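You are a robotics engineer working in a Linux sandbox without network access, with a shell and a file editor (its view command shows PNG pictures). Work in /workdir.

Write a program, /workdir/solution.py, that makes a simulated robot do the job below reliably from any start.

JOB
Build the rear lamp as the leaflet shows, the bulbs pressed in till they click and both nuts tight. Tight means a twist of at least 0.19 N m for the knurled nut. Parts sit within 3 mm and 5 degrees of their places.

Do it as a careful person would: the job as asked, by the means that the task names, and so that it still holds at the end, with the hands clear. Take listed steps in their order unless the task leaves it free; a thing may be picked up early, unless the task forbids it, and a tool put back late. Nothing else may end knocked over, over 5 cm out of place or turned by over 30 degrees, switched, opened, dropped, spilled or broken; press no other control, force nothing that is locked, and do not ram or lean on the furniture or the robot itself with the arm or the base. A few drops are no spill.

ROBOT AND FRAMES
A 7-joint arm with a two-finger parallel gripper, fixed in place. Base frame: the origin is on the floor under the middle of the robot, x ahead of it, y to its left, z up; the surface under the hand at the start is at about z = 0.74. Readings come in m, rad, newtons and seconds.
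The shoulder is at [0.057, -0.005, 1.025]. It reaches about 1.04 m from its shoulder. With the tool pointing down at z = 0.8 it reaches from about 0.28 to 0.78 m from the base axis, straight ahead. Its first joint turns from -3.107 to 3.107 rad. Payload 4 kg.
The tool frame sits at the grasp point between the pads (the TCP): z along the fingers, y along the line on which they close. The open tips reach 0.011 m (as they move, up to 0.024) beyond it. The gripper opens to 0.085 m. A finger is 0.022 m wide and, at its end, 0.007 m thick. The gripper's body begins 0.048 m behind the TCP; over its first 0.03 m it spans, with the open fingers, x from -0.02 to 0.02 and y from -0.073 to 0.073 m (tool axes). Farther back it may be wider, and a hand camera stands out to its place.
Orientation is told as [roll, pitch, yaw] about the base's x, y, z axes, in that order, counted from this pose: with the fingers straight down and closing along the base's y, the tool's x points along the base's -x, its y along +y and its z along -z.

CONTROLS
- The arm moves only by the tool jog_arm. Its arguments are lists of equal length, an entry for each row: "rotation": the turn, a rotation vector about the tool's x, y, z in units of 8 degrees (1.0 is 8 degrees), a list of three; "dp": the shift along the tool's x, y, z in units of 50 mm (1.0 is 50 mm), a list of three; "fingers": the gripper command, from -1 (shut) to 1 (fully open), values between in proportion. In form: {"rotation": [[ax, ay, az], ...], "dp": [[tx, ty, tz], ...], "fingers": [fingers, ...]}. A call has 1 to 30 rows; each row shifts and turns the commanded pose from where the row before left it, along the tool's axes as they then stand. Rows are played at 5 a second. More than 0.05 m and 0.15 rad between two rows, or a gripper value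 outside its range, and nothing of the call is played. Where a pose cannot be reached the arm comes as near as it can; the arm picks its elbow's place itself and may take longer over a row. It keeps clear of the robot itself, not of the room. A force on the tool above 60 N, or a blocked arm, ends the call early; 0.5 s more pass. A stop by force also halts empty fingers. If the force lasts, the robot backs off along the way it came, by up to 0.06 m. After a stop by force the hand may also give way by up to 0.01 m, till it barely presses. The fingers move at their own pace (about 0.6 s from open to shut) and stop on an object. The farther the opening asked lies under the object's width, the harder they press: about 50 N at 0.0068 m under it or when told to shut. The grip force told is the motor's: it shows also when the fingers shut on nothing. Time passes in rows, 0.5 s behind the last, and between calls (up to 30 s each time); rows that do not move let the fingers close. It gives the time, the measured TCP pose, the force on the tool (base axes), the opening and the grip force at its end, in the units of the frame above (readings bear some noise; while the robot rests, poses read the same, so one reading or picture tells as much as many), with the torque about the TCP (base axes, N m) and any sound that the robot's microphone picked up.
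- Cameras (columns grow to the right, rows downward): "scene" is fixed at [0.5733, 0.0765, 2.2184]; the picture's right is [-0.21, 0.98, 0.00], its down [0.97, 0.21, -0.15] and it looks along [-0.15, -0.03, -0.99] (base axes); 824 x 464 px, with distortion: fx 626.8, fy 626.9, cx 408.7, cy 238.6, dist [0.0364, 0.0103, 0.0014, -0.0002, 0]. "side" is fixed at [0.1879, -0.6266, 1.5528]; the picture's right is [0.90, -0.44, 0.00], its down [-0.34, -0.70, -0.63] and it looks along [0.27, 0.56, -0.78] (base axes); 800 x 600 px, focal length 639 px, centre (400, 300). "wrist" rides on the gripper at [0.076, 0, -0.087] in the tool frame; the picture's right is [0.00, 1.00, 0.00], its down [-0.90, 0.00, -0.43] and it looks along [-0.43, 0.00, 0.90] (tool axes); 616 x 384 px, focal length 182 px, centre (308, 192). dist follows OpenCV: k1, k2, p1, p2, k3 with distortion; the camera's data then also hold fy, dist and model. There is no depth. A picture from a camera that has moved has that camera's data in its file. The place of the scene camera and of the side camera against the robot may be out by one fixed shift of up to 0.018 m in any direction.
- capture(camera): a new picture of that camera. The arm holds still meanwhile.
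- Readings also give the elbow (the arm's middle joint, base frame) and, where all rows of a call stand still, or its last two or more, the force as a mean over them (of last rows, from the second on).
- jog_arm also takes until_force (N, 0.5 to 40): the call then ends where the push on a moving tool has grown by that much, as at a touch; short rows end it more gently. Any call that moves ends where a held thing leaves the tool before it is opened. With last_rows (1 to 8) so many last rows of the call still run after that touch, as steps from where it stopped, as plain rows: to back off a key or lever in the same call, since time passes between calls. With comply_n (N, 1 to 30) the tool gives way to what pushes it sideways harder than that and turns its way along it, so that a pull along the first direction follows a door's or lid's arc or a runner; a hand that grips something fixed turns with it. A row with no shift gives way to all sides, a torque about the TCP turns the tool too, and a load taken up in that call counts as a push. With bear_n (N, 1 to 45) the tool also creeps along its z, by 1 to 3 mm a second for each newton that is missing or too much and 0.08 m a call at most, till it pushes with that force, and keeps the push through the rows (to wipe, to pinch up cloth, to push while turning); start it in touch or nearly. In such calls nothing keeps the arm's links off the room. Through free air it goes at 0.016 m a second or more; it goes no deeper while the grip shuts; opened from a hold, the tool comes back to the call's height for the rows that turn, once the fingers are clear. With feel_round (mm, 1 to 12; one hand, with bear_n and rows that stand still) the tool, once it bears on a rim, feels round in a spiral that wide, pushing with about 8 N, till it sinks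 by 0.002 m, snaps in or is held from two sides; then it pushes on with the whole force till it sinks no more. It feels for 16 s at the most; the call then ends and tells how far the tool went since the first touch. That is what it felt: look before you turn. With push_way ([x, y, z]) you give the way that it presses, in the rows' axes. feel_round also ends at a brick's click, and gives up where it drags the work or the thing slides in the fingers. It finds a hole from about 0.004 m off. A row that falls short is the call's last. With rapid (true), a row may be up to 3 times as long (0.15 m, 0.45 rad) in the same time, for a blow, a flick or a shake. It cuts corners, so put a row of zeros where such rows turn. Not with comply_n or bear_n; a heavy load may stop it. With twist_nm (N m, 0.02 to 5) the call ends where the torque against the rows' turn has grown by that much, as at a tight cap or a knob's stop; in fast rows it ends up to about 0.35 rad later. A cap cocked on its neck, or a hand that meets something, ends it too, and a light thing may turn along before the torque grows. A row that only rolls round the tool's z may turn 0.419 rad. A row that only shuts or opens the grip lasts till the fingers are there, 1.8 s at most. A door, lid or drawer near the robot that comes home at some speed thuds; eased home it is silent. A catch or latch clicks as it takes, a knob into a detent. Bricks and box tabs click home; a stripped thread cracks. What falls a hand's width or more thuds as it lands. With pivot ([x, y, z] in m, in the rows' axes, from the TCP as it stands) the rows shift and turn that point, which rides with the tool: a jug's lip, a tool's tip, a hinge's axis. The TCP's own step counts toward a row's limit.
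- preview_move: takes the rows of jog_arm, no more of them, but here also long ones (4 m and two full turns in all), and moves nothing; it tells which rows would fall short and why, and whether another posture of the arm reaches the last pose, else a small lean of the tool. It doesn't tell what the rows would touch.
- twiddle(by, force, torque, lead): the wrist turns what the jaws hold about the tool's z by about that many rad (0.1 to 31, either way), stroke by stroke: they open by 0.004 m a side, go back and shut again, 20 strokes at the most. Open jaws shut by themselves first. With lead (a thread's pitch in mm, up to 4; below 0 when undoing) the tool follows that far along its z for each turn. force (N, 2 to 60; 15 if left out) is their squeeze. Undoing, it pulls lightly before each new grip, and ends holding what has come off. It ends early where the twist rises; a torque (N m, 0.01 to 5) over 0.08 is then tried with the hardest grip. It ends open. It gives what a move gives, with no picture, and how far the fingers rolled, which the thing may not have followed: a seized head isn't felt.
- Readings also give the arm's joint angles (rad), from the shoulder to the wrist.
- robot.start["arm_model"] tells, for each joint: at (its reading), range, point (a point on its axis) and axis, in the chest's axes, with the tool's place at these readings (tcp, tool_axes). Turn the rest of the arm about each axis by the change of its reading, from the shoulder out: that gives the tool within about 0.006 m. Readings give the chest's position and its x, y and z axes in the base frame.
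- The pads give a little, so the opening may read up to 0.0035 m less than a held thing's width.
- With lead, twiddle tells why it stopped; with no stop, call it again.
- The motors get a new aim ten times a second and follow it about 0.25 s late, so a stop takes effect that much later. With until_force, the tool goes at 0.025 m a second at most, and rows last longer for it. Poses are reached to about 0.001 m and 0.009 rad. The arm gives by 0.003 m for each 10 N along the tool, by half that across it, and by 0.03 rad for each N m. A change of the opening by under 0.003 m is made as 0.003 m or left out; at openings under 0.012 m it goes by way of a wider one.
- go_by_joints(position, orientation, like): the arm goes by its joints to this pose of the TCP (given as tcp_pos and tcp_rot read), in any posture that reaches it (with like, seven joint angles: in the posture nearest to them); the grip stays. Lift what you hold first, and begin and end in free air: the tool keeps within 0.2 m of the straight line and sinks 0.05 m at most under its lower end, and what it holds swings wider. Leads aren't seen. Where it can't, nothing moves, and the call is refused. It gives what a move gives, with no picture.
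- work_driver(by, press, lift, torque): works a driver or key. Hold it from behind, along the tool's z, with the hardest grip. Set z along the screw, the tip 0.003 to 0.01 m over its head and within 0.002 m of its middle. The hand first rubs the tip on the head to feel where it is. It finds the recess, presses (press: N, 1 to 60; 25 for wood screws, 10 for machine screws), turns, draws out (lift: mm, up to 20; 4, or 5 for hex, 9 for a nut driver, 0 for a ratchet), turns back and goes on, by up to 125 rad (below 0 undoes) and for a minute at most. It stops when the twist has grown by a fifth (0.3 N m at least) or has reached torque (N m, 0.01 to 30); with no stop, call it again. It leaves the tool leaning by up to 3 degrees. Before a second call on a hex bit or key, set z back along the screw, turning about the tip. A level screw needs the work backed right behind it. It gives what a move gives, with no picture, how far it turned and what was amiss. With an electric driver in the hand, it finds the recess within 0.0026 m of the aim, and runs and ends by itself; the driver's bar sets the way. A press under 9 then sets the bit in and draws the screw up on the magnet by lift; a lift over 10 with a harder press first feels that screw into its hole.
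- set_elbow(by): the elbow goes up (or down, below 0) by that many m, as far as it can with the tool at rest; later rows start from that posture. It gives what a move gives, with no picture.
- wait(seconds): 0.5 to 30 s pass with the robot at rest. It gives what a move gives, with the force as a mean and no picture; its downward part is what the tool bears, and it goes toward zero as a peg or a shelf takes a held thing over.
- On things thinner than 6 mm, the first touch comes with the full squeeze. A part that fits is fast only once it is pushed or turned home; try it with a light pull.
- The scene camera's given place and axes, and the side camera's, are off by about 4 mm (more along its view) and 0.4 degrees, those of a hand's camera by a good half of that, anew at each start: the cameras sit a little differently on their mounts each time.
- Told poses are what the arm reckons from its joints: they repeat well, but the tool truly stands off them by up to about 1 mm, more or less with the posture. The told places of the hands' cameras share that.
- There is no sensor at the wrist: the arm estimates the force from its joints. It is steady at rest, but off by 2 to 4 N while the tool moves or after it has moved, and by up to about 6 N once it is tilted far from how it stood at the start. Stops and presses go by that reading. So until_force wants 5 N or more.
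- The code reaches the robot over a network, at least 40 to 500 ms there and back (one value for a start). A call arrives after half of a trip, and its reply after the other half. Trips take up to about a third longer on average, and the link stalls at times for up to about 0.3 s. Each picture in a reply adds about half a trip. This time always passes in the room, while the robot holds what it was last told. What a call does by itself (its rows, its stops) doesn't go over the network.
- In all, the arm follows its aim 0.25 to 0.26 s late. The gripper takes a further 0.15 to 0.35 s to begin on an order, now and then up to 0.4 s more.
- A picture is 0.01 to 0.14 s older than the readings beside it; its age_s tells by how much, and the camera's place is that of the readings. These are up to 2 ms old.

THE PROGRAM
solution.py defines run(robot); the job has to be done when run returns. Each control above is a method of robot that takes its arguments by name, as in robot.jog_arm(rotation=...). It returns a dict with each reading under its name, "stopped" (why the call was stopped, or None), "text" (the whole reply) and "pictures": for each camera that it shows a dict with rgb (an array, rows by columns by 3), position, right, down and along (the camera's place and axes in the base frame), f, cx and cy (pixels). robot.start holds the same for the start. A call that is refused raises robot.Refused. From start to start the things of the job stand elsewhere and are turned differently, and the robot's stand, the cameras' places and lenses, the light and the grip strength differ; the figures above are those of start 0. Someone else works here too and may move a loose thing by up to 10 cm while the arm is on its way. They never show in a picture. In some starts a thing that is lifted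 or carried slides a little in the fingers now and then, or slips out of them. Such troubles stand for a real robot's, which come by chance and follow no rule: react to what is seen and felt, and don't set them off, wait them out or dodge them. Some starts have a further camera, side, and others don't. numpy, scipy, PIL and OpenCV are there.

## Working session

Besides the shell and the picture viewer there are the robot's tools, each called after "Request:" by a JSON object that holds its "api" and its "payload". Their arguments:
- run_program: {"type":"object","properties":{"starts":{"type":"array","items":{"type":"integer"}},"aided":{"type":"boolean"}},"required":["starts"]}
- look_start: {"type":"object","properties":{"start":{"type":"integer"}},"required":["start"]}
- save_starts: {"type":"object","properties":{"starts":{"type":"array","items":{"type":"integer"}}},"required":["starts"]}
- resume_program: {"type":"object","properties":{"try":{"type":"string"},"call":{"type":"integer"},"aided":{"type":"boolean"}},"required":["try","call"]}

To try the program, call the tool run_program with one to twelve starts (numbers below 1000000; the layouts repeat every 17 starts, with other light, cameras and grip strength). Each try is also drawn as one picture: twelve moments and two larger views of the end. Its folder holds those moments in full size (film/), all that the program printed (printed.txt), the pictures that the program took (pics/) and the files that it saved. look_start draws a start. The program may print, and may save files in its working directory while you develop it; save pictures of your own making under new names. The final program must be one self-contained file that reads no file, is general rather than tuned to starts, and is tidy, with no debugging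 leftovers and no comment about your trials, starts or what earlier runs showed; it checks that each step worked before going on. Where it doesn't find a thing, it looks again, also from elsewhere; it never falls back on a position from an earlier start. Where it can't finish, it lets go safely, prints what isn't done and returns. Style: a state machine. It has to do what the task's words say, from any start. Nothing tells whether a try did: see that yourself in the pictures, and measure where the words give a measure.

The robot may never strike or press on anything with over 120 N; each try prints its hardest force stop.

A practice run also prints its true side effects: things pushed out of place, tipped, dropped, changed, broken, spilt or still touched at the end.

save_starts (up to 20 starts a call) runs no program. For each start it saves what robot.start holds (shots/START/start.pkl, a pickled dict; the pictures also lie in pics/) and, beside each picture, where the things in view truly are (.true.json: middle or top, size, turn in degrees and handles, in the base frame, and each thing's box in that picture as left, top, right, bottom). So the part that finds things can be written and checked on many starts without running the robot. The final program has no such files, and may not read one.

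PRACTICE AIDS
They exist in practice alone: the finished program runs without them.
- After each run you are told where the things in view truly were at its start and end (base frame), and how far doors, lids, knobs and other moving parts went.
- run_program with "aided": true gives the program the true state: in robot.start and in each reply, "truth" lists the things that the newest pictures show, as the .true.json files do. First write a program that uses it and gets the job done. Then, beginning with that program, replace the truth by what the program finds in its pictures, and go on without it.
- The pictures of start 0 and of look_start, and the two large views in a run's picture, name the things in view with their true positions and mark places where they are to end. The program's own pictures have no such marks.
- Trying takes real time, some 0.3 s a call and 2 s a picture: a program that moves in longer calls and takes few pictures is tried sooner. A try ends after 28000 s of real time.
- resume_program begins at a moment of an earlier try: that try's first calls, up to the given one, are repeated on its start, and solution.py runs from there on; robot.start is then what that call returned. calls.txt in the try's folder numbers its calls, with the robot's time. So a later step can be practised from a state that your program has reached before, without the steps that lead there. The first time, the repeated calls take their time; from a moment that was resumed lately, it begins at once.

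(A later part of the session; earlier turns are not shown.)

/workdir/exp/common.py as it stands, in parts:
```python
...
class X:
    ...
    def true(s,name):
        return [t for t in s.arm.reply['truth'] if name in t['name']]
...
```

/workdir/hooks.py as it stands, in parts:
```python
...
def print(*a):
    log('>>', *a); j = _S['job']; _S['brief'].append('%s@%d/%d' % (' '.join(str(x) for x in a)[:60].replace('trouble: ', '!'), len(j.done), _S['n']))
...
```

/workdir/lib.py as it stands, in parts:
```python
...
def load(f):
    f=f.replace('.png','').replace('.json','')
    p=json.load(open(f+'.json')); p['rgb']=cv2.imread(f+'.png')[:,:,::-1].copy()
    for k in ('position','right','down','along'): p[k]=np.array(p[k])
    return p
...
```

```bash
cd /workdir; grep -l "left the tool" runs/*/log.txt; grep -h "left the tool" runs/019*/log.txt | cut -c1-330; awk '/^\[take\] step 2/{f=1} /^\[press\] step 2/{f=0} f' runs/019_start12/log.txt | cut -c1-230 | head -90
```

```text
runs/019_start1/log.txt
runs/019_start12/log.txt
runs/019_start3/log.txt
      #54 jog_arm t=102 p=[0.3083, 0.564, 0.7839] F=[1.4, 0.9, 2.7] T=[-0.18, 0.24, 0.0] w=0.0000/50 stop='stopped in row 1: the held thing left the tool; the commanded pose is now the measured one' heard=None 
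      #55 jog_arm t=102 p=[0.3085, 0.5633, 0.8177] F=[-0.1, 1.5, -0.7] T=[-0.17, 0.06, 0.04] w=0.0000/48 stop='stopped in row 3: the held thing left the tool; the commanded pose is now the measured one' heard=None 
      #536 jog_arm t=919 p=[0.4898, -0.0031, 0.8296] F=[-0.7, 0.7, -0.5] T=[-0.13, -0.16, 0.05] w=0.0452/5 stop='stopped in row 1: the held thing left the tool; the commanded pose is now the measured one' heard=None 
      #437 jog_arm t=732 p=[0.1556, 0.6323, 0.8159] F=[0.4, -2.0, 1.2] T=[0.26, 0.05, -0.12] w=0.0048/0 stop='stopped in row 7: the held thing left the tool; the commanded pose is now the measured one' heard=None 
[take] step 2 call 110 shot 34 t=201 p=[ 0.361 -0.186  0.875] q=[ 0.1  0.7  1.   1.8 -0.5  1.2  0.5]
      fit [  0.   -0.4  -0.3 -26.5   2.8   0. ] share 0.65 n 44
      fit [ -0.   -0.4   0.1 -26.9  -0.1  -0. ] share 0.61 n 40
[lay_down] step 2 call 123 shot 36 t=221 p=[ 0.369 -0.189  0.799] q=[-0.   0.9  0.8  1.7 -0.5  1.2  0.6]
      #125 jog_arm t=230 p=[0.3094, -0.2425, 0.7681] F=[0.6, -0.2, -0.4] T=[-0.1, -0.11, 0.03] w=0.0185/17 stop='touch' heard=None 
[find] step 2 call 127 shot 36 t=232 p=[ 0.309 -0.242  0.828] q=[-0.4  0.8  1.1  2.2 -1.2  1.2 -0.3]
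    found bulb [ 0.3107 -0.2426  0.7486] tilt 1.49 [([0.655, -0.245, 0.749], 85), ([0.743, -0.329, 0.749], 85), ([0.311, -0.241, 0.749], 85)]
[plan] step 2 call 131 shot 37 t=241 p=[ 0.281 -0.236  0.875] q=[-0.2  0.6  1.   1.9 -0.5  1.2  0.5]
    grasp 0 cost 0.00 risk 0.00 ease 0.29 pitch 0.79 w 0.018 rest None cpu 0.1
[take] step 2 call 131 shot 37 t=241 p=[ 0.281 -0.236  0.875] q=[-0.2  0.6  1.   1.9 -0.5  1.2  0.5]
      fit [  0.1  -0.6   1.4 -30.5   2.5  -0. ] share 0.71 n 50
      fit [  0.1  -0.2   0.  -30.9   2.7  -0. ] share 0.75 n 52
[bring] step 2 call 144 shot 39 t=263 p=[ 0.33  -0.23   0.798] q=[ 0.5  1.5  1.5  1.8 -0.8  1.3 -1.4]
      held was [-0.   0.1 27.8] [ 1.3 -0.2  1.4] 28 t1 | [ 2.3 -0.6 -0.7] 26 t0 | [-2.1 -0.1  1. ] 14 t0 | [ 1.3 -0.4  1.9] 34 t3 pick 0 share 0.65 TRUE [1.4 0.1 1.4] 1
      fit [-0.7 -0.1  0.   0.  -0.   1.8] share 0.71 n 154
      held was [ 1.2 -0.1 29.3] [0.3 0.5 0.3] 37 t1 | [ 2.4  1.2 -0.6] 26 t3 | [-3.3  0.7 -0.4] 18 t0 | [ 1.8  0.5 -1.3] 26 t2 pick 0 share 0.84 TRUE [-0.   0.3  0.5] 2
    lined up [61.1 -0.4 16.9 84.1 18.8 16.8]
[insert] step 2 call 156 shot 41 t=284 p=[0.502 0.047 0.831] q=[ 0.2  1.1  0.8  1.4 -0.9  1.7 -0.1]
      #157 jog_arm t=286 p=[0.5022, 0.0471, 0.8286] F=[-1.0, -0.5, 0.5] T=[0.01, -0.35, -0.06] w=0.0179/18 stop='touch' heard=None 
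[bring] step 2 call 158 shot 41 t=287 p=[0.502 0.048 0.832] q=[ 0.2  1.1  0.8  1.4 -0.9  1.7 -0.1]
      held was [ 1.6  0.4 29.5] [-0.1 -0.6 -0.2] 36 t1 | [ 2.5  0.7 -0.5] 14 t0 | [-1.2 -0.7  1.9] 31 t0 | [-0.5 -0.6  0.6] 34 t2 pick 0 share 0.84 TRUE [ 0.1 -0.9  0.1] 2
      fit [-0.6 -0.2  0.1  0.  -0.   2.2] share 0.72 n 154
      held was [ 1.4 -0.2 29.3] [0.3 0.5 0.2] 33 t1 | [ 2.9  0.4 -0.1] 27 t2 | [-3.4  0.6 -0.4] 20 t1 | [ 1.2  0.7 -1.1] 35 t1 pick 0 share 0.77 TRUE [ 0.7 -0.1 -0. ] 2
    lined up [61.2  0.5 17.1 84.3 19.7 17.3]
[insert] step 2 call 166 shot 43 t=297 p=[0.502 0.048 0.832] q=[ 0.2  1.1  0.8  1.4 -0.9  1.7 -0.1]
      #167 jog_arm t=300 p=[0.5018, 0.0481, 0.8261] F=[0.2, 1.5, 0.1] T=[-0.06, -0.2, 0.15] w=0.0179/18 stop='touch' heard=None 
[bring] step 2 call 168 shot 43 t=302 p=[0.501 0.047 0.832] q=[ 0.2  1.1  0.8  1.4 -0.9  1.7 -0.1]
      held was [ 1.7  0.4 29.5] [-0.3 -0.2 -0.4] 21 t0 | [ 2.5 -0.1 -0.6] 15 t1 | [-1.7 -1.2  1.4] 27 t0 | [-1.5 -0.9  1.6] 38 t4 pick 3 share 0.88 TRUE [-0.9 -0.9  0.6] 2
      fit [-0.4  0.1 -0.   0.  -0.   1.2] share 0.65 n 141
      held was [ 0.2 -0.5 31.1] [0.8 0.6 1.1] 33 t0 | [ 1.9  0.6 -1.4] 32 t0 | [-3.1  0.1 -0.1] 15 t1 | [ 1.8  0.5 -2.2] 41 t3 pick 0 share 0.77 TRUE [ 0.5 -0.4 -1.3] 2
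    lined up [62.7 -0.2 16.9 85.7 19.  16.8]
[insert] step 2 call 177 shot 45 t=343 p=[0.501 0.048 0.835] q=[ 0.3  1.   0.8  1.4 -0.9  1.7 -0.1]
      #178 jog_arm t=345 p=[0.5016, 0.0487, 0.8298] F=[-0.7, 1.1, 1.0] T=[-0.24, -0.42, 0.09] w=0.0179/18 stop='touch' heard=None 
[bring] step 2 call 179 shot 45 t=346 p=[0.502 0.048 0.834] q=[ 0.3  1.   0.8  1.4 -0.9  1.7 -0.1]
      held was [ 1.   0.1 32.2] [-0.9  0.1 -1.2] 31 t1 | [ 2.1 -0.9 -1.3] 13 t1 | [-2.2 -0.5  1. ] 32 t1 | [-1.7 -0.3  0.2] 32 t3 pick 0 share 0.74 TRUE [-0.3 -0.9 -2.3] 2
      fit [-0.5 -0.   0.1  0.  -0.   1.1] share 0.73 n 164
      held was [ 0.1  0.2 31. ] [ 0.5 -0.2  0.8] 39 t1 | [ 3.3 -0.5  0.4] 34 t1 | [-3.2 -0.9 -0.3] 18 t2 | [ 0.3 -0.4  0.8] 39 t2 pick 0 share 0.91 TRUE [ 0.6 -1.3 -1.5] 3
    lined up [61.   0.  17.4 84.  19.3 17.4]
[insert] step 2 call 190 shot 47 t=360 p=[0.502 0.047 0.834] q=[ 0.2  1.   0.8  1.4 -0.9  1.7 -0.1]
      #191 jog_arm t=363 p=[0.5014, 0.0463, 0.8299] F=[-0.3, -0.7, -0.1] T=[0.02, -0.29, -0.03] w=0.0179/18 stop='touch' heard=None 
[bring] step 2 call 192 shot 47 t=364 p=[0.501 0.046 0.834] q=[ 0.2  1.   0.8  1.4 -0.9  1.7 -0.1]
      held was [ 0.5 -0.  31.8] [-0.6  0.3 -0.8] 29 t1 | [ 2.1  1.  -1.2] 12 t1 | [-1.8 -0.4  1.5] 31 t0 | [-1.1 -0.2  0.3] 33 t3 pick 0 share 0.69 TRUE [ 0.6 -0.1 -1.8] 2
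      fit [-0.8 -0.1  0.1  0.  -0.   1.3] share 0.74 n 164
      held was [-0.   0.3 31. ] [ 1.  -0.1  1.3] 35 t1 | [ 2.  -0.6 -1.3] 33 t1 | [-3.1 -0.6 -0.1] 11 t1 | [ 1.3 -0.3 -0.4] 39 t4 pick 0 share 0.80 TRUE [ 1.1 -0.7 -1.2] 2
    lined up [61.2  0.9 17.  84.2 20.1 16.9]
[insert] step 2 call 201 shot 49 t=375 p=[0.501 0.047 0.835] q=[ 0.3  1.   0.8  1.4 -0.9  1.7 -0.2]
      #202 jog_arm t=378 p=[0.5015, 0.0474, 0.8297] F=[-0.3, 1.2, 0.8] T=[-0.2, -0.24, 0.17] w=0.0179/18 stop='touch' heard=None 
[bring] step 2 call 203 shot 49 t=379 p=[0.5   0.047 0.835] q=[ 0.3  1.   0.8  1.4 -0.9  1.7 -0.2]
      held was [ 1.   0.2 32.3] [-0.9 -0.6 -1.3] 31 t0 | [ 2.1 -1.1 -1.2] 13 t0 | [-2.2 -0.4  1. ] 32 t0 | [-1.6 -0.4  0. ] 33 t2 pick 0 share 0.72 TRUE [ 0.1 -1.  -2.7] 3
      fit [-0.5 -0.   0.2  0.  -0.   0.8] share 0.73 n 161
      held was [ 0.1 -0.4 31.1] [0.7 0.9 1. ] 32 t0 | [3.5 0.5 0.6] 27 t1 | [-3.2  0.2 -0.3] 11 t1 | [ 1.5  0.6 -1.5] 39 t2 pick 0 share 0.73 TRUE [ 0.8  0.3 -1.2] 3
    lined up [61.8 -0.6 17.  84.8 18.6 16.9]
[insert] step 2 call 213 shot 51 t=392 p=[0.503 0.049 0.834] q=[ 0.3  1.   0.8  1.4 -0.8  1.7 -0.2]
      #214 jog_arm t=394 p=[0.5041, 0.048, 0.8301] F=[1.1, -0.3, 1.4] T=[-0.1, -0.13, 0.24] w=0.0179/18 stop='touch' heard=None 
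[bring] step 2 call 215 shot 51 t=395 p=[0.503 0.049 0.834] q=[ 0.3  1.   0.8  1.4 -0.8  1.7 -0.2]
>> trouble: the bulb does not go on from this hold
[recover] step 2 call 215 shot 51 t=395 p=[0.503 0.049 0.834] q=[ 0.3  1.   0.8  1.4 -0.8  1.7 -0.2]
[lay_down] step 2 call 215 shot 51 t=395 p=[0.503 0.049 0.834] q=[ 0.3  1.   0.8  1.4 -0.8  1.7 -0.2]
      #217 jog_arm t=405 p=[0.3336, -0.2292, 0.7657] F=[0.5, 1.3, 1.3] T=[-0.16, -0.37, 0.18] w=0.0179/19 stop='touch' heard=None 
[find] step 2 call 219 shot 51 t=408 p=[ 0.334 -0.229  0.826] q=[ 0.5  1.5  1.5  1.7 -0.6  1.4 -1.5]
    found bulb [ 0.3129 -0.2425  0.7486] tilt 1.49 [([0.655, -0.245, 0.749], 85), ([0.743, -0.329, 0.749], 85), ([0.313, -0.241, 0.749], 85)]
[plan] step 2 call 223 shot 52 t=416 p=[ 0.283 -0.237  0.875] q=[-0.2  0.6  0.9  1.9 -0.4  1.2  0.5]
    grasp 0 cost 0.00 risk 0.00 ease 0.30 pitch 0.79 w 0.018 rest None cpu 0.1
[take] step 2 call 223 shot 52 t=416 p=[ 0.283 -0.237  0.875] q=[-0.2  0.6  0.9  1.9 -0.4  1.2  0.5]
      fit [  0.1  -0.5   1.4 -40.8   3.5  -0. ] share 0.83 n 57
      fit [  0.1  -0.3  -0.3 -13.2   3.1  -0. ] share 0.71 n 49
[bring] step 2 call 236 shot 54 t=438 p=[ 0.331 -0.231  0.798] q=[ 0.5  1.5  1.5  1.8 -0.7  1.3 -1.5]
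      held was [ 0.3 -0.6 28.2] [0.8 0.3 0.8] 30 t1 | [ 2.   0.2 -1.2] 29 t1 | [-2.7  0.3  0.4] 13 t0 | [0.9 0.  0.3] 34 t2 pick 0 share 0.70 TRUE [-0.   0.3  1.3] 1
      fit [-0.2  0.2  0.   0.  -0.   1. ] share 0.61 n 133
      held was [ 1.1 -0.3 29. ] [0.1 0.5 0.1] 38 t1 | [ 2.7  0.8 -0.3] 22 t1 | [-1.4  0.9  1.7] 26 t1 | [ 0.5  0.5 -0.6] 35 t1 pick 0 share 0.88 TRUE [-0.6 -0.1  0.6] 2
    lined up [61.9 -0.1 16.6 84.8 19.2 16.6]
[insert] step 2 call 247 shot 56 t=456 p=[0.502 0.048 0.83 ] q=[ 0.2  1.   0.7  1.4 -0.8  1.7 -0.2]
```

```bash
cd /workdir; awk '/^\[take\] step 4/{f=1} /^\[press\] step 4/{f=0} f' runs/019_start2/log.txt | cut -c1-230 | head -60; echo; awk '/^\[take\] step 8/{f=1} /^\[check\] step 8/{f=0} f' runs/019_start2/log.txt | cut -c1-230 | head -60
```

```text
[take] step 4 call 291 shot 65 t=532 p=[0.475 0.232 0.863] q=[ 1.2  0.9  1.2  1.7 -0.9  1.2  0.8]
      fit [ 0.1  0.7  1.3  5.3 -0.  -0. ] share 0.90 n 63
      fit [ 0.1 -0.1  0.3 -9.6  2.9 -0. ] share 0.88 n 61
[bring] step 4 call 304 shot 67 t=554 p=[0.539 0.235 0.798] q=[ 0.3  1.1  0.5  1.2 -1.   1.6  2.6]
      held was [ 0.1  0.4 27.7] [ 1.4 -1.7  1.6] 30 t2 | [ 2.7 -1.3 -0.2] 40 t0 | [-1.9 -0.9  1.2] 21 t2 | [ 1.1 -1.2  2.8] 43 t1 pick 1 share 0.89 TRUE [ 0.4 -0.1  2.6] 3
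      fit [-1.   0.4  0.  -0.  -0.   1.3] share 0.81 n 138
      held was [ 2.8 -0.9 27.4] [0.2 0.6 0.4] 35 t1 | [3.  0.6 0. ] 35 t1 | [-1.3 -0.   1.9] 36 t1 | [0.7 0.2 0.3] 38 t3 pick 0 share 0.80 TRUE [-1.8  0.8  2.1] 3
    lined up [-63.2   0.4  16.4 -40.5 -19.2  16.5]
[insert] step 4 call 316 shot 69 t=575 p=[0.499 0.393 0.83 ] q=[ 0.9  1.   0.8  1.7 -1.5  1.3 -0.9]
      #317 jog_arm t=577 p=[0.4985, 0.3924, 0.8281] F=[-1.7, 1.1, -1.3] T=[-0.39, -0.37, 0.0] w=0.0180/17 stop='touch' heard=None 
[bring] step 4 call 318 shot 69 t=578 p=[0.499 0.393 0.831] q=[ 0.9  1.   0.8  1.7 -1.5  1.3 -0.9]
      held was [ 3.  -0.3 27.8] [-0.3 -0.3 -0.2] 41 t0 | [ 0.9 -0.3 -2.3] 31 t1 | [-1.6 -0.3  1.6] 30 t1 | [-1.6 -0.3  2.3] 44 t0 pick 0 share 0.91 TRUE [-1.8  0.4  1.8] 1
      fit [-1.1  0.1  0.1 -0.  -0.   1.1] share 0.76 n 130
      held was [ 2.7 -0.6 27.6] [0.1 0.3 0.3] 41 t1 | [3.9 0.1 1.1] 30 t1 | [-2.3  0.2  0.9] 19 t0 | [-0.5  0.2  1.6] 42 t1 pick 0 share 0.93 TRUE [-1.6  0.7  2.3] 1
    lined up [-63.    0.3  17.  -40.3 -19.3  16.9]
[insert] step 4 call 326 shot 71 t=588 p=[0.499 0.393 0.831] q=[ 0.9  1.   0.8  1.7 -1.5  1.3 -0.9]
      #327 jog_arm t=590 p=[0.4986, 0.393, 0.828] F=[-2.3, 1.5, -1.7] T=[-0.43, -0.57, -0.08] w=0.0180/16 stop='touch' heard=None 
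[bring] step 4 call 328 shot 71 t=592 p=[0.498 0.393 0.831] q=[ 0.9  1.   0.8  1.7 -1.5  1.3 -0.9]
      held was [ 2.9 -0.3 27.9] [-0.2 -0.2 -0.1] 42 t0 | [ 0.9 -0.3 -2.3] 39 t1 | [-3.  -0.1 -0. ] 21 t0 | [-1.1 -0.   1.7] 44 t0 pick 0 share 0.95 TRUE [-2.1  0.2  1.7] 2
      fit [-1.5  0.2 -0.  -0.  -0.   0.8] share 0.77 n 130
      held was [ 2.7 -0.5 27.9] [0.1 0.2 0.2] 43 t1 | [3.8 0.2 0.9] 40 t1 | [-3.   0.4  0. ] 20 t1 | [-0.1  0.2  0.7] 45 t2 pick 0 share 0.98 TRUE [-1.9  0.8  1.8] 2
    lined up [-62.5   0.   16.8 -39.8 -19.6  16.7]
[insert] step 4 call 336 shot 73 t=602 p=[0.498 0.393 0.831] q=[ 0.9  0.9  0.8  1.7 -1.5  1.3 -0.9]
      #337 jog_arm t=604 p=[0.4982, 0.393, 0.8275] F=[-3.4, 0.7, -2.5] T=[-0.22, -0.54, -0.2] w=0.0180/17 stop='touch' heard=None 
[bring] step 4 call 338 shot 73 t=605 p=[0.498 0.393 0.831] q=[ 0.9  0.9  0.8  1.7 -1.5  1.3 -0.9]
      held was [ 2.8 -0.2 28.1] [-0.2 -0.2 -0. ] 42 t0 | [ 1.  -0.3 -2.4] 41 t1 | [-2.3  0.1  0.8] 22 t1 | [-0.9 -0.2  1.3] 44 t0 pick 0 share 0.95 TRUE [-1.8  0.   1.1] 2
      fit [-1.2  0.1  0.  -0.  -0.   1.4] share 0.79 n 135
      held was [ 2.6 -0.4 28.1] [-0.   0.1  0.1] 41 t1 | [3.4 0.2 0.5] 34 t0 | [-2.4  0.1  0.6] 19 t0 | [-0.4  0.2  1. ] 43 t1 pick 0 share 0.93 TRUE [-0.7  0.1  1.4] 2
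    lined up [-63.7   0.4  17.2 -40.9 -19.2  17.2]
[insert] step 4 call 346 shot 75 t=616 p=[0.499 0.392 0.831] q=[ 0.9  0.9  0.8  1.7 -1.5  1.3 -0.9]
      #347 jog_arm t=618 p=[0.4979, 0.3917, 0.8255] F=[-3.6, 1.7, -1.8] T=[-0.42, -0.44, -0.24] w=0.0180/17 stop='touch' heard=None 
[bring] step 4 call 348 shot 75 t=620 p=[0.5   0.392 0.831] q=[ 0.9  0.9  0.8  1.7 -1.5  1.3 -0.9]
      held was [ 2.6 -0.3 28.1] [-0.2 -0.1 -0.1] 42 t0 | [3.3 0.1 0.4] 22 t1 | [-1.3 -0.   1.9] 42 t0 | [-0.7 -0.   1. ] 43 t0 pick 0 share 0.98 TRUE [-1.8  0.6  0.7] 1
      fit [-1.3  0.1 -0.  -0.  -0.   0.4] share 0.76 n 127
      held was [ 2.4 -0.3 28. ] [0.  0.3 0.2] 42 t1 | [3.5 0.2 0.6] 34 t2 | [-2.9  0.3  0.1] 20 t1 | [-0.1  0.4  0.4] 42 t1 pick 0 share 0.93 TRUE [-1.8  0.2  1.3] 2
    lined up [-62.9   1.1  17.3 -40.1 -18.5  17.2]
[insert] step 4 call 356 shot 77 t=630 p=[0.498 0.392 0.831] q=[ 0.9  0.9  0.8  1.7 -1.5  1.3 -0.8]

[take] step 8 call 531 shot 116 t=915 p=[0.144 0.697 0.843] q=[ 1.5  0.9  0.2  1.2 -0.2  0.7  0.2]
      fit [-0.4  0.9  0.2 -1.3  1.5  1. ] share 0.97 n 139
      fit [ 0.1 -0.2  0.   0.6  0.5 -0.6] share 0.95 n 105
[bring] step 8 call 543 shot 118 t=936 p=[0.117 0.72  0.805] q=[ 1.5  1.2 -0.2  0.7  0.3  1.2  2.1]
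      held was [-28.9  -0.1  24.5] [ 0.5  0.2 -0.3] 80 t0 | [ 0.6  0.2 -0.1] 76 t0 | [ 0.1  0.2 -0.3] 75 t0 | [ 0.4  0.2 -0.4] 82 t0 pick 0 share 0.85 TRUE [0.2 1.  0.2] 0
      fit [-0.8 -1.2  0.1 -0.   0.   1. ] share 0.84 n 41
      held was [-28.4   0.   24.2] [-0.   0.  -0.1] 88 t0 | [ 1.8  0.1 -0.1] 47 t0 | [-2.8  0.   0.2] 57 t0 | [-0.   0.  -0.1] 89 t0 pick 0 share 0.94 TRUE [-0.3  0.6  0.1] 0
    lined up [ -1.3  -1.1  48.  123.7  -0.7  48.5]
[insert] step 8 call 555 shot 120 t=957 p=[0.478 0.43  0.841] q=[ 1.   0.9  0.6  1.2 -0.7  1.3 -1.1]
      #557 jog_arm t=961 p=[0.4773, 0.4308, 0.8294] F=[-0.1, -0.1, 0.4] T=[-0.26, -0.15, 0.13] w=0.0581/43 stop='touch' heard=None 
[bring] step 8 call 558 shot 120 t=963 p=[0.478 0.43  0.84 ] q=[ 1.   0.9  0.6  1.2 -0.7  1.3 -1.1]
      held was [-28.4   0.   24.2] [ 0.   0.  -0.1] 78 t0 | [0.6 0.  0. ] 65 t0 | [-0.5  0.1 -0. ] 80 t0 | [ 0.1  0.  -0. ] 78 t0 pick 0 share 0.82 TRUE [-0.5  0.5  1.1] 0
      fit [-0.6 -1.3  0.1 -0.   0.   1. ] share 0.78 n 38
      held was [-28.4   0.1  24.1] [ 0.  -0.1  0. ] 92 t0 | [ 2.  -0.  -0.1] 45 t0 | [-1.9 -0.1  0.1] 57 t0 | [ 0.  -0.1  0.1] 91 t0 pick 0 share 0.98 TRUE [-0.3  0.   0.2] 0
    lined up [ -0.4  -1.2  49.8 124.6  -1.   49.9]
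[insert] step 8 call 569 shot 122 t=976 p=[0.477 0.431 0.842] q=[ 1.   0.9  0.6  1.2 -0.7  1.2 -1.1]
      #571 jog_arm t=981 p=[0.4767, 0.4304, 0.8286] F=[-0.8, -1.0, 0.0] T=[0.07, -0.09, 0.05] w=0.0581/42 stop='touch' heard=None 
[bring] step 8 call 572 shot 122 t=982 p=[0.477 0.431 0.843] q=[ 1.   0.9  0.6  1.2 -0.7  1.2 -1.1]
      held was [-28.4  -0.   24.1] [-0.1  0.2 -0. ] 82 t0 | [-0.   0.2  0.1] 80 t0 | [-0.3  0.2 -0.2] 73 t0 | [-0.   0.2  0.2] 80 t0 pick 0 share 0.86 TRUE [-0.3  0.7  1. ] 1
      fit [-0.8 -0.9  0.1 -0.   0.   1. ] share 0.88 n 45
      held was [-28.4   0.2  24.1] [-0.  -0.1  0. ] 88 t0 | [ 2.9 -0.1 -0.2] 44 t0 | [-2.1  0.1  0. ] 49 t0 | [ 0.  -0.1  0.3] 86 t1 pick 0 share 0.93 TRUE [-0.4  0.5  1.4] 1
    lined up [  0.7  -0.9  49.5 125.7  -0.9  49.6]
[insert] step 8 call 583 shot 124 t=996 p=[0.476 0.431 0.842] q=[ 1.   0.9  0.6  1.2 -0.7  1.3 -1.1]
      #585 jog_arm t=1001 p=[0.4762, 0.4306, 0.822] F=[-1.2, -0.6, -0.5] T=[0.1, -0.32, 0.22] w=0.0581/42 stop='touch' heard=None 
[bring] step 8 call 586 shot 124 t=1003 p=[0.476 0.432 0.842] q=[ 1.   0.9  0.6  1.2 -0.7  1.3 -1.1]
      held was [-28.4   0.1  24.1] [ 0.2  0.4 -0.2] 28 t0 | [1.1 0.5 0.3] 25 t0 | [-1.9 -0.3 -0.4] 35 t0 | [0.9 0.1 3.2] 83 t5 pick 3 share 0.83 TRUE [0.6 0.3 3.6] 5
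      fit [-0.7 -0.8  0.1 -0.   0.   1. ] share 0.82 n 40
      held was [-27.6   0.2  27.3] [ 0. -0.  0.] 87 t0 | [ 1.9  0.  -0.1] 56 t0 | [-3.  -0.   0.5] 59 t0 | [ 0.  -0.   0.2] 88 t0 pick 0 share 0.88 TRUE [-0.2  0.7  0.8] 0
    lined up [ -1.5  -0.8  49.  123.5  -0.4  48.9]
[insert] step 8 call 597 shot 126 t=1017 p=[0.479 0.429 0.842] q=[ 0.9  0.9  0.6  1.2 -0.8  1.3 -1. ]
      #599 jog_arm t=1021 p=[0.4785, 0.429, 0.8295] F=[-1.0, 0.3, -0.3] T=[0.0, -0.29, -0.01] w=0.0581/42 stop='touch' heard=None 
[bring] step 8 call 600 shot 126 t=1023 p=[0.479 0.428 0.842] q=[ 0.9  0.9  0.6  1.2 -0.8  1.3 -1. ]
      held was [-27.6   0.2  27.3] [-0.   0.1  0. ] 88 t0 | [0.4 0.  0.1] 80 t0 | [-0.5  0.1 -0.1] 76 t0 | [0.1 0.  0.2] 86 t1 pick 0 share 0.88 TRUE [-1.   0.4  0.7] 1
      fit [-0.8 -0.8  0.1 -0.   0.   0.8] share 0.71 n 35
      held was [-27.6   0.2  27.3] [ 0.  -0.1  0. ] 89 t0 | [ 2.4 -0.1 -0.3] 52 t0 | [-2.1  0.1  0.2] 55 t0 | [ 0.1 -0.1  0.3] 90 t0 pick 0 share 0.90 TRUE [-0.6  0.4  0.7] 0
    lined up [ -1.4   0.3  49.1 123.6   0.6  49.3]
[insert] step 8 call 611 shot 128 t=1036 p=[0.478 0.428 0.842] q=[ 0.9  0.9  0.6  1.2 -0.8  1.3 -1. ]
      #613 jog_arm t=1042 p=[0.4777, 0.4282, 0.8105] F=[-1.0, 0.9, -0.3] T=[-0.15, -0.22, 0.05] w=0.0581/43 stop='touch' heard=None 
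```

```bash
cd /workdir; cat t21.py; echo ------; cat t22.py; echo -----; cat t20.py | head -40; python3 - <<'E'
import json,glob
for s in (4,5,6,8,9,10,13,14,15,16):
    T=json.load(open(glob.glob(f'/workdir/shots/{s}/pics/*scene.true.json')[0]))
    T=T if isinstance(T,list) else T.get('things',T)
    print(s,[(t['name'][5:],t.get('centre'),t.get('tilt'),t.get('turn',t.get('yaw'))) for t in T if t['name'].split()[-1] in('bezel','gasket','reflector')])
E
```

```text
from shots import *
ims=[];lab=[]
for s,idx in ((8,(83,86,87,91)),(10,(53,62,63)),(1,(12,16)),(7,(44,)),(12,(129,)),(2,(36,))):
    V=shots(19,s)
    for i in idx:
        v=V[i]; P=V[i+1].pose if v.tag.startswith('find') else v.pose
        c=P(v.part.body.mean(0)); ims.append(draw(v,model(v,v.part,P),2,around(v,c,125,90))); lab.append(f'{s}:{i} {v.tag}')
sheet('v/a.png',ims,3,lab)
------
from shots import *
ims=[];lab=[]
for s in (10,1,5,12):
    V=shots(19,s); v=[v for v in V if v.tag=='check wrist' and v.step==3][0]
    ims.append(draw(v,None,3,around(v,v.lamp((-0.01,0,0.02)),60,100))); lab.append(s)
for s in (1,5,9,11):
    V=shots(19,s); v=[v for v in V if v.tag=='find wrist' and v.step==9][-1]; w=[v for v in V if v.tag=='take wrist' and v.step==9][-1]
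    c=[v for v in V if v.tag=='calibrate wrist'][1]
    t=min([t for t in c.truth if 'nut' in t['name']],key=lambda t:norm(c.project(vec(*t['centre']))-(308,150)))
    ims.append(np.vstack([draw(w,None,6,around(w,w.pose((0,0,0.009)),30,25)),draw(c,None,10,around(c,t['centre'],18,15))])); lab.append(s)
sheet('v/a.png',ims,4,lab)
-----
from shots import *
for s in (1,2,3,5,7,8,9,10,11,12):
    V=shots(19,s); ref=V[-1]; L=ref.lamp; views=[]
    m=Mount(); m.true=Pose(*ref.s['mount'])
    for v in V:
        if v.tag in('calibrate wrist',) or (v.tag=='check wrist' and v.step<4):
            w=View(v.s['pic'],v.width,m); views.append(w.masked([L(box_corners((-0.144,0.144),(-0.033,0.033),(-0.02,0.014)))]))
    p0=vec(0.158,-0.158,0.052,-0.052,-0.02)
    def items(p):
        def model(eye): return Edges(outline(box_corners(p[0:2],p[2:4],(p[4],-0.032)),eye,160),vivid=True)
        return model
    p=p0.copy()
    for reach in (8,5,3,2,1.5):
        A=[];b=[]
        for v in views:
            eye=L.inv()(v.camera.p); E=items(p)(eye); px,n,st,seen=v.find_edges(L(E.points),E.tangents@L.R.T,reach,True); g=seen&(st>15)
            P=E.points[g]; r=np.einsum('ij,ij->i',v.project(L(P))-px[g],n[g]); J=[]
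            for k,ax in enumerate((0,0,1,1,2)):
                d=np.zeros_like(P); d[:,ax]=1e-4*(abs(P[:,ax]-p[k])<1e-6); J.append(np.einsum('ij,ij->i',v.project(L(P+d))-v.project(L(P)),n[g])/1e-4)
            A.append(np.array(J).T); b.append(r)
        A=np.vstack(A); b=np.concatenate(b); d=np.zeros(5)
        for _ in range(5):
            r=b+A@d; w=1/(1+(r/max(0.35,reach/4))**2); d=d-np.linalg.solve(A.T@(A*w[:,None])+np.eye(5)*1e3,A.T@(w*r))
        p=p+d
    print(s,(p*1000).round(1),len(b),np.median(abs(r)).round(2))
4 [('gasket', [0.243, 0.484, 0.756], 0, 52.0), ('reflector', [0.035, 0.672, 0.748], 0, 44.0), ('bezel', [0.164, 0.552, 0.757], 0, 42.0)]
5 [('gasket', [0.234, 0.634, 0.756], 0, 42.0), ('reflector', [0.184, 0.707, 0.762], 0, 45.0), ('bezel', [0.105, 0.808, 0.756], 20, 50.0)]
6 [('gasket', [0.294, 0.543, 0.756], 0, 46.0), ('reflector', [0.219, 0.601, 0.762], 0, 45.0), ('bezel', [0.178, 0.704, 0.755], 12, 47.0)]
8 [('gasket', [0.512, 0.571, 0.756], 0, 2.0), ('reflector', [0.53, 0.67, 0.762], 0, 0.0), ('bezel', [0.52, 0.801, 0.755], 21, 1.0)]
9 [('gasket', [0.565, 0.164, 0.755], 5, -13.0), ('reflector', [0.48, 0.27, 0.762], 0, 0.0), ('bezel', [0.498, 0.367, 0.757], 0, 8.0)]
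10 [('gasket', [0.528, 0.566, 0.756], 0, 8.0), ('reflector', [0.53, 0.67, 0.762], 0, 0.0), ('bezel', [0.555, 0.782, 0.757], 0, -5.0)]
13 [('gasket', [0.539, 0.455, 0.756], 0, 1.0), ('reflector', [0.53, 0.57, 0.762], 0, 0.0), ('bezel', [0.509, 0.681, 0.757], 0, 4.0)]
14 [('gasket', [0.498, 0.214, 0.756], 0, -5.0), ('reflector', [0.48, 0.32, 0.762], 0, 0.0), ('bezel', [0.492, 0.438, 0.757], 0, 4.0)]
15 [('gasket', [0.202, 0.588, 0.756], 0, 37.0), ('reflector', [0.148, 0.672, 0.762], 0, 45.0), ('bezel', [0.091, 0.746, 0.757], 0, 43.0)]
16 [('gasket', [0.315, 0.581, 0.756], 0, 47.0), ('reflector', [0.254, 0.636, 0.762], 0, 45.0), ('bezel', [0.165, 0.697, 0.757], 0, 46.0)]
```

```bash
cd /workdir; awk '/^\[find\] step 0/{f=1} /^\[check\] step 0/{f=0} f' runs/019_start9/log.txt | cut -c1-230 | head -50; echo; awk '/^\[find\] step 8/{f=1} /^\[check\] step 8/{f=0} f' runs/019_start9/log.txt | cut -c1-230 | head -40;  awk '/^\[find\] step 8/{f=1} /^\[check\] step 8/{f=0} f' runs/019_start5/log.txt | cut -c1-230 | head -30
```

```text
[find] step 0 call 26 shot 10 t=62 p=[ 0.488 -0.111  0.856] q=[-0.1  0.6  0.3  1.8 -0.2  0.8  2. ]
    found gasket [0.5655 0.1629 0.7553] tilt 0.09 [([0.565, 0.164, 0.755], 5)]
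[plan] step 0 call 31 shot 13 t=76 p=[0.516 0.141 0.863] q=[ 0.7  0.7  0.6  1.7 -0.5  1.   0.4]
    grasp 72 cost 0.00 risk 0.00 ease 1.00 pitch 0.00 w 0.058 rest None cpu 0.7
[take] step 0 call 31 shot 13 t=76 p=[0.516 0.141 0.863] q=[ 0.7  0.7  0.6  1.7 -0.5  1.   0.4]
      fit [ 0.2 -0.1  0.2  0.5  0.9  0.2] share 0.96 n 128
      fit [-0.1 -0.1  0.1  0.8 -0.4 -0.3] share 0.77 n 87
[bring] step 0 call 42 shot 15 t=90 p=[0.595 0.157 0.803] q=[ 0.7  0.9  0.7  1.4 -0.6  1.  -0. ]
      held was [-31.1   0.1  18.1] [-0.9 -0.3  0.2] 84 t0 | [ 3.1 -0.3 -0.1] 34 t0 | [-0.9 -0.3  0.1] 84 t0 | [-0.8 -0.3  0.2] 84 t0 pick 0 share 0.86 TRUE [-1.3  0.6  0.7] 1
      fit [ 0.   0.3  0.1  0.   0.  -0.2] share 0.92 n 105
      held was [-31.9  -0.2  18.3] [-0.1  0.1 -0.1] 92 t0 | [ 2.8  0.2 -0. ] 46 t0 | [-0.3  0.1 -0.1] 81 t0 | [-0.   0.  -0.6] 92 t1 pick 0 share 0.94 TRUE [-0.8  0.7 -0.3] 0
    lined up [ -0.5  -0.2  38.1 124.5  -0.4  38. ]
[insert] step 0 call 54 shot 17 t=103 p=[ 0.491 -0.085  0.828] q=[ 0.4  0.8  1.   1.8 -0.8  1.1 -0.6]
      #56 jog_arm t=108 p=[0.4913, -0.084, 0.7931] F=[0.2, 0.0, 0.8] T=[0.17, -0.16, -0.1] w=0.0580/56 stop='touch' heard=None 
[bring] step 0 call 57 shot 17 t=110 p=[ 0.491 -0.084  0.827] q=[ 0.4  0.8  1.   1.8 -0.8  1.1 -0.6]
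      held was [-32.   -0.1  18.2] [ 0.2 -0.1 -0. ] 83 t0 | [ 0.2 -0.   0.1] 83 t0 | [ 0.1 -0.1 -0.1] 83 t0 | [ 0.1 -0.   0.3] 83 t1 pick 0 share 0.85 TRUE [-1.   0.5  0.9] 0
      fit [ 0.3  0.2  0.   0.  -0.  -0.1] share 0.96 n 107
      held was [-31.8  -0.2  18.2] [-0.1  0.  -0.1] 87 t0 | [ 2.5  0.1 -0. ] 49 t0 | [-0.3 -0.  -0. ] 78 t0 | [-0.1 -0.  -0.2] 87 t0 pick 0 share 0.89 TRUE [-0.8  0.3  0.3] 0
    lined up [  0.4   0.2  38.7 125.4   0.3  37.7]
[insert] step 0 call 68 shot 19 t=121 p=[ 0.491 -0.084  0.828] q=[ 0.4  0.8  1.   1.8 -0.8  1.1 -0.6]
      #70 jog_arm t=126 p=[0.4911, -0.0837, 0.7928] F=[-0.4, 1.2, 1.8] T=[-0.17, -0.02, -0.02] w=0.0580/56 stop='touch' heard=None 
[bring] step 0 call 71 shot 19 t=128 p=[ 0.491 -0.084  0.828] q=[ 0.4  0.8  1.   1.8 -0.8  1.1 -0.6]
      held was [-31.9  -0.1  18.1] [ 0.1 -0.   0.2] 84 t0 | [0.1 0.  0.2] 84 t0 | [-1.8 -0.1 -0.1] 43 t0 | [0.  0.  0.5] 84 t0 pick 0 share 0.86 TRUE [-0.5  0.1  0.7] 0
      fit [ 0.   0.4  0.   0.   0.  -0.2] share 0.97 n 108
      held was [-31.8  -0.2  18.3] [-0.1  0.  -0.1] 87 t0 | [2.5 0.1 0. ] 47 t0 | [-0.3  0.   0. ] 82 t0 | [-0.1  0.  -0.2] 87 t0 pick 0 share 0.89 TRUE [-0.2  0.1  0.9] 0
    lined up [  0.6  -0.3  38.7 125.6  -0.2  38.8]
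[insert] step 0 call 82 shot 21 t=140 p=[ 0.491 -0.084  0.828] q=[ 0.4  0.8  1.   1.8 -0.8  1.1 -0.6]
      #84 jog_arm t=146 p=[0.4908, -0.0843, 0.7927] F=[-0.8, 0.6, 1.3] T=[0.0, 0.0, -0.08] w=0.0580/55 stop='touch' heard=None 
[bring] step 0 call 85 shot 21 t=149 p=[ 0.491 -0.084  0.828] q=[ 0.4  0.8  1.   1.8 -0.8  1.1 -0.6]
      held was [-31.9  -0.1  18.2] [ 0.1 -0.   0.2] 81 t0 | [ 0.1 -0.   0.2] 81 t0 | [0.  0.  0.1] 80 t0 | [0.  0.  0.5] 85 t0 pick 0 share 0.83 TRUE [-0.1  1.   1. ] 0
      fit [ 0.3  0.2  0.1  0.   0.  -0.1] share 0.94 n 106
      held was [-31.8  -0.2  18.3] [-0.1  0.  -0.1] 91 t0 | [ 3.3  0.2 -0. ] 41 t0 | [-0.8  0.1  0.2] 66 t0 | [-0.1 -0.  -0.3] 90 t0 pick 0 share 0.93 TRUE [-0.9  0.8  0.9] 0
    lined up [ -0.3   0.5  38.9 124.7   0.7  39.1]
[insert] step 0 call 96 shot 23 t=162 p=[ 0.49  -0.085  0.828] q=[ 0.4  0.8  1.   1.8 -0.8  1.1 -0.6]
      #98 jog_arm t=168 p=[0.4901, -0.0843, 0.7928] F=[-0.4, -0.9, 1.0] T=[0.03, 0.08, -0.09] w=0.0580/55 stop='touch' heard=None 
[bring] step 0 call 99 shot 23 t=171 p=[ 0.491 -0.084  0.828] q=[ 0.4  0.8  1.   1.8 -0.8  1.1 -0.6]
      held was [-31.9  -0.1  18.2] [0.1 0.  0.1] 84 t0 | [0.2 0.  0.1] 75 t0 | [0.  0.1 0. ] 78 t0 | [0.1 0.  0.5] 85 t0 pick 0 share 0.86 TRUE [-1.   1.1  1.1] 0
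      fit [ 0.1  0.2  0.   0.   0.  -0.1] share 0.94 n 104
      held was [-31.8  -0.1  18.4] [-0.1 -0.  -0.1] 89 t0 | [2.4 0.1 0. ] 43 t0 | [-1.2  0.   0.1] 60 t0 | [-0.1 -0.  -0.1] 89 t0 pick 0 share 0.91 TRUE [-0.6  0.8  0.1] 0
    lined up [ -0.1   0.4  38.6 124.9   0.2  38.8]
[insert] step 0 call 110 shot 25 t=183 p=[ 0.49  -0.084  0.828] q=[ 0.4  0.8  1.   1.8 -0.8  1.1 -0.6]
      #112 jog_arm t=189 p=[0.4899, -0.0844, 0.7928] F=[-2.0, 1.0, 1.3] T=[-0.03, -0.27, -0.2] w=0.0580/55 stop='touch' heard=None 
[bring] step 0 call 113 shot 25 t=191 p=[ 0.491 -0.084  0.827] q=[ 0.4  0.8  1.   1.8 -0.8  1.  -0.6]
      held was [-31.9  -0.1  18.3] [ 0.1 -0.  -0. ] 76 t0 | [0.2 0.  0.1] 75 t0 | [-1.5 -0.1 -0.3] 42 t0 | [0.  0.  0.9] 84 t1 pick 0 share 0.78 TRUE [-0.2  0.6  1. ] 1
      fit [ 0.3  0.   0.1  0.  -0.  -0.1] share 0.91 n 101
      held was [-31.8  -0.2  18.3] [-0.1  0.   0.1] 90 t0 | [2.2 0.3 0. ] 49 t0 | [-0.2  0.1  0. ] 88 t0 | [-0.1  0.1  0.5] 92 t1 pick 0 share 0.92 TRUE [-0.9  0.7  0.6] 1
    lined up [  0.5  -0.5  39.2 125.5  -0.4  40.2]
[insert] step 0 call 124 shot 27 t=204 p=[ 0.492 -0.084  0.828] q=[ 0.3  0.8  1.   1.8 -0.8  1.1 -0.6]
      #125 jog_arm t=206 p=[0.4912, -0.0845, 0.8248] F=[-3.0, -1.4, -2.1] T=[0.1, -0.47, -0.15] w=0.0580/56 stop='touch' heard=None 
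[bring] step 0 call 126 shot 27 t=207 p=[ 0.492 -0.083  0.828] q=[ 0.3  0.8  1.   1.8 -0.8  1.1 -0.6]

[find] step 8 call 521 shot 109 t=864 p=[ 0.491 -0.114  0.88 ] q=[-0.1  0.5  0.3  1.8 -0.2  0.9  2. ]
    found bezel [0.4991 0.3663 0.7569] tilt 0.00 [([0.498, 0.367, 0.757], 0)]
[plan] step 8 call 527 shot 112 t=877 p=[0.459 0.33  0.863] q=[ 1.   0.7  0.5  1.5 -0.4  1.   0.3]
    grasp 0 cost 0.00 risk 0.00 ease 1.00 pitch 0.00 w 0.058 rest None cpu 0.7
[take] step 8 call 527 shot 112 t=877 p=[0.459 0.33  0.863] q=[ 1.   0.7  0.5  1.5 -0.4  1.   0.3]
      fit [-0.3  0.   0.3  1.4 -1.  -0.1] share 0.94 n 118
      fit [-0.   0.1 -0.1  1.4  0.5 -0.2] share 0.91 n 96
[bring] step 8 call 536 shot 114 t=890 p=[0.529 0.371 0.803] q=[ 1.   1.   0.6  1.2 -0.6  1.1 -0.2]
      held was [-30.6  -0.2  16.1] [-0.3  0.2 -0. ] 75 t0 | [2.1 0.2 0.1] 40 t0 | [-0.4  0.2  0. ] 72 t0 | [-0.3  0.2 -0.2] 75 t0 pick 0 share 0.82 TRUE [-0.5  0.3  0.5] 0
      fit [-1.  -1.2  0.1  0.   0.   1.1] share 0.73 n 37
      held was [-30.9  -0.1  16.1] [ 0.  0. -0.] 78 t0 | [0.1 0.  0. ] 77 t0 | [-2.4  0.1  0.1] 49 t0 | [ 0.  0. -0.] 78 t0 pick 0 share 0.86 TRUE [-0.  -0.1 -0.1] 0
    lined up [  -1.6   -0.9   49.4 -126.6   -1.2   49.3]
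[insert] step 8 call 547 shot 116 t=905 p=[ 0.492 -0.084  0.84 ] q=[ 0.4  0.8  1.   1.8 -0.8  1.  -0.6]
      #549 jog_arm t=909 p=[0.4918, -0.0828, 0.827] F=[-0.3, 2.4, -0.9] T=[-0.15, -0.03, -0.21] w=0.0580/56 stop='touch' heard=None 
[bring] step 8 call 550 shot 116 t=911 p=[ 0.492 -0.084  0.84 ] q=[ 0.5  0.8  1.   1.9 -0.8  1.  -0.6]
      held was [-30.9  -0.   16.1] [-0.  -0.1 -0.1] 75 t0 | [ 0.  -0.1 -0.1] 75 t0 | [-0.1 -0.1 -0. ] 74 t0 | [-0.  -0.1 -0.1] 75 t0 pick 0 share 0.82 TRUE [-0.5  0.9 -0.1] 0
      fit [-1.  -1.4  0.1  0.   0.   1.3] share 0.73 n 37
      held was [-30.9  -0.1  16. ] [ 0.  -0.   0.1] 78 t0 | [ 0.  -0.   0.1] 78 t0 | [-2.7  0.   0.1] 49 t0 | [-0.   0.   0.3] 76 t0 pick 0 share 0.86 TRUE [-0.2  0.8  0.1] 0
    lined up [  -1.5   -1.    48.8 -126.5   -2.2   48.1]
[insert] step 8 call 561 shot 118 t=923 p=[ 0.492 -0.084  0.839] q=[ 0.4  0.8  1.   1.8 -0.8  1.  -0.6]
      #563 jog_arm t=928 p=[0.4921, -0.0834, 0.8269] F=[-2.3, -0.6, 0.1] T=[0.11, -0.41, -0.15] w=0.0580/56 stop='touch' heard=None 
[bring] step 8 call 564 shot 118 t=929 p=[ 0.491 -0.083  0.839] q=[ 0.4  0.8  1.   1.9 -0.8  1.  -0.6]
      held was [-30.9  -0.1  16.1] [ 0.1  0.  -0.1] 76 t0 | [ 0.1  0.  -0.1] 75 t0 | [-0.3  0.   0.1] 68 t0 | [ 0.1  0.  -0.1] 76 t0 pick 0 share 0.84 TRUE [-0.5  0.7 -0.1] 0
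      fit [-0.6 -1.3  0.1 -0.   0.   0.9] share 0.41 n 21
      held was [-30.8  -0.1  15.9] [-0.  -0.1  0. ] 80 t0 | [ 0.1 -0.   0. ] 80 t0 | [-3.8  0.  -0. ] 49 t0 | [-0.1 -0.   0.4] 81 t1 pick 0 share 0.88 TRUE [-0.6  0.5  0.6] 0
    lined up [   1.4   -0.3   49.2 -123.6    0.1   49.8]
[insert] step 8 call 575 shot 120 t=942 p=[ 0.491 -0.08   0.84 ] q=[ 0.4  0.8  1.   1.9 -0.8  1.  -0.7]
      #576 jog_arm t=944 p=[0.4913, -0.0809, 0.8351] F=[-0.6, 0.8, -2.0] T=[-0.19, -0.13, -0.06] w=0.0580/56 stop='touch' heard=None 
[bring] step 8 call 577 shot 120 t=946 p=[ 0.49 -0.08  0.84] q=[ 0.4  0.7  1.   1.9 -0.8  1.  -0.7]
      held was [-30.8  -0.1  16. ] [-0.  0.  0.] 75 t0 | [0. 0. 0.] 74 t0 | [-0.1  0.   0.1] 69 t0 | [-0.  0. -0.] 76 t0 pick 0 share 0.82 TRUE [-1.1  0.9  0.3] 0
      fit [-0.9 -1.2  0.1 -0.   0.   1. ] share 0.67 n 34
      held was [-30.8  -0.1  16. ] [0.  0.  0.1] 77 t0 | [0.1 0.  0.1] 77 t0 | [-2.6  0.2  0.1] 49 t0 | [-0.   0.   0.3] 76 t0 pick 0 share 0.84 TRUE [-1.1  0.6  0.1] 0
    lined up [  -1.7   -1.3   49.5 -126.7   -1.9   49.6]
[insert] step 8 call 588 shot 122 t=958 p=[ 0.492 -0.084  0.84 ] q=[ 0.4  0.8  1.   1.8 -0.8  1.  -0.7]
      #589 jog_arm t=961 p=[0.4917, -0.0836, 0.835] F=[-0.8, -0.1, -0.6] T=[0.28, -0.13, -0.09] w=0.0580/56 stop='touch' heard=None 
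[bring] step 8 call 590 shot 122 t=962 p=[ 0.492 -0.084  0.841] q=[ 0.4  0.8  1.   1.8 -0.8  1.  -0.7]
      held was [-30.8  -0.1  16. ] [-0.1  0.  -0. ] 77 t0 | [ 0.1  0.  -0. ] 63 t0 | [-0.1 -0.  -0. ] 77 t0 | [-0.1  0.  -0.1] 77 t0 pick 0 share 0.84 TRUE [-0.5  0.2 -0. ] 0
      fit [-0.9 -1.2  0.1 -0.   0.   1. ] share 0.73 n 37
      held was [-30.9  -0.1  16. ] [0. 0. 0.] 80 t0 | [0. 0. 0.] 78 t0 | [-2.7  0.1  0.1] 47 t0 | [-0.   0.   0.2] 81 t0 pick 0 share 0.87 TRUE [-0.2  0.3  0.1] 0
    lined up [  -1.4   -0.8   49.6 -126.4   -0.2   49.1]
[find] step 8 call 386 shot 84 t=743 p=[0.464 0.442 0.875] q=[ 0.4  1.  -0.7  1.1  0.4  1.2  1.3]
    found bezel [0.1039 0.8079 0.7567] tilt 0.34 [([0.105, 0.808, 0.756], 20)]
[plan] step 8 call 392 shot 87 t=758 p=[0.105 0.766 0.845] q=[ 1.4  1.1 -0.3  0.8  0.3  0.9 -0.1]
    grasp 90 cost 0.80 risk 0.00 ease 0.94 pitch 0.40 w 0.057 rest [0.2332 0.6341 0.754 ] cpu 0.4
[take] step 8 call 394 shot 89 t=758 p=[0.105 0.766 0.845] q=[ 1.4  1.1 -0.3  0.8  0.3  0.9 -0.1]
      fit [0.5 0.6 0.2 0.3 1.9 0.4] share 0.92 n 141
      fit [-0.2 -0.4  0.2  0.7  1.7  2.4] share 0.90 n 111
[lay_down] step 8 call 404 shot 91 t=780 p=[0.082 0.778 0.797] q=[ 1.5  1.2 -0.5  0.7  0.9  1.1  2. ]
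      #406 jog_arm t=785 p=[0.208, 0.6086, 0.7778] F=[0.8, 0.3, 1.3] T=[-0.05, 0.16, 0.27] w=0.0551/50 stop='touch' heard=None 
[find] step 8 call 408 shot 91 t=788 p=[0.208 0.608 0.838] q=[ 1.2  0.8 -0.5  1.5  0.9  0.8  1.7]
    found bezel [0.2366 0.6322 0.7573] tilt 0.00 [([0.237, 0.632, 0.757], 0)]
[plan] step 8 call 412 shot 92 t=798 p=[0.218 0.58  0.864] q=[ 1.2  0.9 -0.1  1.2  0.1  1.1 -0.1]
    grasp 82 cost 0.00 risk 0.00 ease 1.00 pitch 0.00 w 0.058 rest None cpu 0.5
[take] step 8 call 412 shot 92 t=798 p=[0.218 0.58  0.864] q=[ 1.2  0.9 -0.1  1.2  0.1  1.1 -0.1]
      fit [-0.3  0.1  0.4  0.5  1.2  0.2] share 0.93 n 116
      fit [ 0.   0.1  0.1 -0.4  0.3  0.1] share 0.84 n 89
[bring] step 8 call 422 shot 94 t=817 p=[0.213 0.612 0.805] q=[ 1.1  1.1 -0.7  1.   0.6  1.2  2.2]
      held was [-31.4  -0.   16.6] [-0. -0. -0.] 37 t0 | [0.5 0.1 0.1] 52 t0 | [-0.6 -0.2 -0.1] 70 t0 | [-0.5 -0.   3.1] 78 t3 pick 2 share 0.76 TRUE [ 0.3 -0.1  4.1] 3
      fit [-0.3 -0.7  0.1 -0.   0.   0.3] share 0.75 n 38
      held was [-32.   -0.3  16.6] [ 0.3 -0.  -0.2] 57 t0 | [ 1.8  0.  -0. ] 44 t0 | [-2.8  0.2  0. ] 45 t0 | [0.  0.3 3.4] 86 t3 pick 0 share 0.62 TRUE [ 0.7 -0.5  4. ] 3
    lined up [ -0.6  -0.6  49.4 124.4  -0.1  49.7]
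[insert] step 8 call 434 shot 96 t=839 p=[0.44  0.466 0.84 ] q=[ 1.1  0.9  0.4  1.2 -0.3  1.1 -1.4]
      #436 jog_arm t=846 p=[0.4394, 0.4665, 0.8112] F=[2.0, 0.0, -1.4] T=[-0.11, 0.49, -0.1] w=0.0581/50 stop='touch' heard=None 
[bring] step 8 call 437 shot 96 t=848 p=[0.44  0.466 0.841] q=[ 1.1  0.9  0.4  1.2 -0.3  1.1 -1.4]
      held was [-31.7  -0.3  16.4] [-0.3  0.2  0.6] 67 t0 | [0.5 0.3 0.7] 63 t0 | [-0.5  0.3  0.5] 70 t0 | [-0.4  0.3  2.5] 79 t1 pick 0 share 0.73 TRUE [ 0.5 -0.1  3.7] 1
      fit [-0.2 -0.8  0.1 -0.   0.   0.3] share 0.71 n 36
      held was [-32.   -0.1  17.1] [-0.   0.1  0.2] 78 t0 | [0.6 0.2 0.3] 73 t0 | [-3.1 -0.2  0.1] 54 t0 | [-0.1  0.1  2.1] 88 t1 pick 0 share 0.85 TRUE [ 0.9 -0.8  2.6] 1
    lined up [  0.4  -0.7  49.  125.4  -1.5  49.5]
[insert] step 8 call 448 shot 98 t=862 p=[0.439 0.466 0.841] q=[ 1.1  0.9  0.4  1.2 -0.3  1.1 -1.5]
      #450 jog_arm t=868 p=[0.4396, 0.4666, 0.8113] F=[1.2, -0.9, 1.5] T=[0.22, 0.56, 0.05] w=0.0581/50 stop='touch' heard=None 
```

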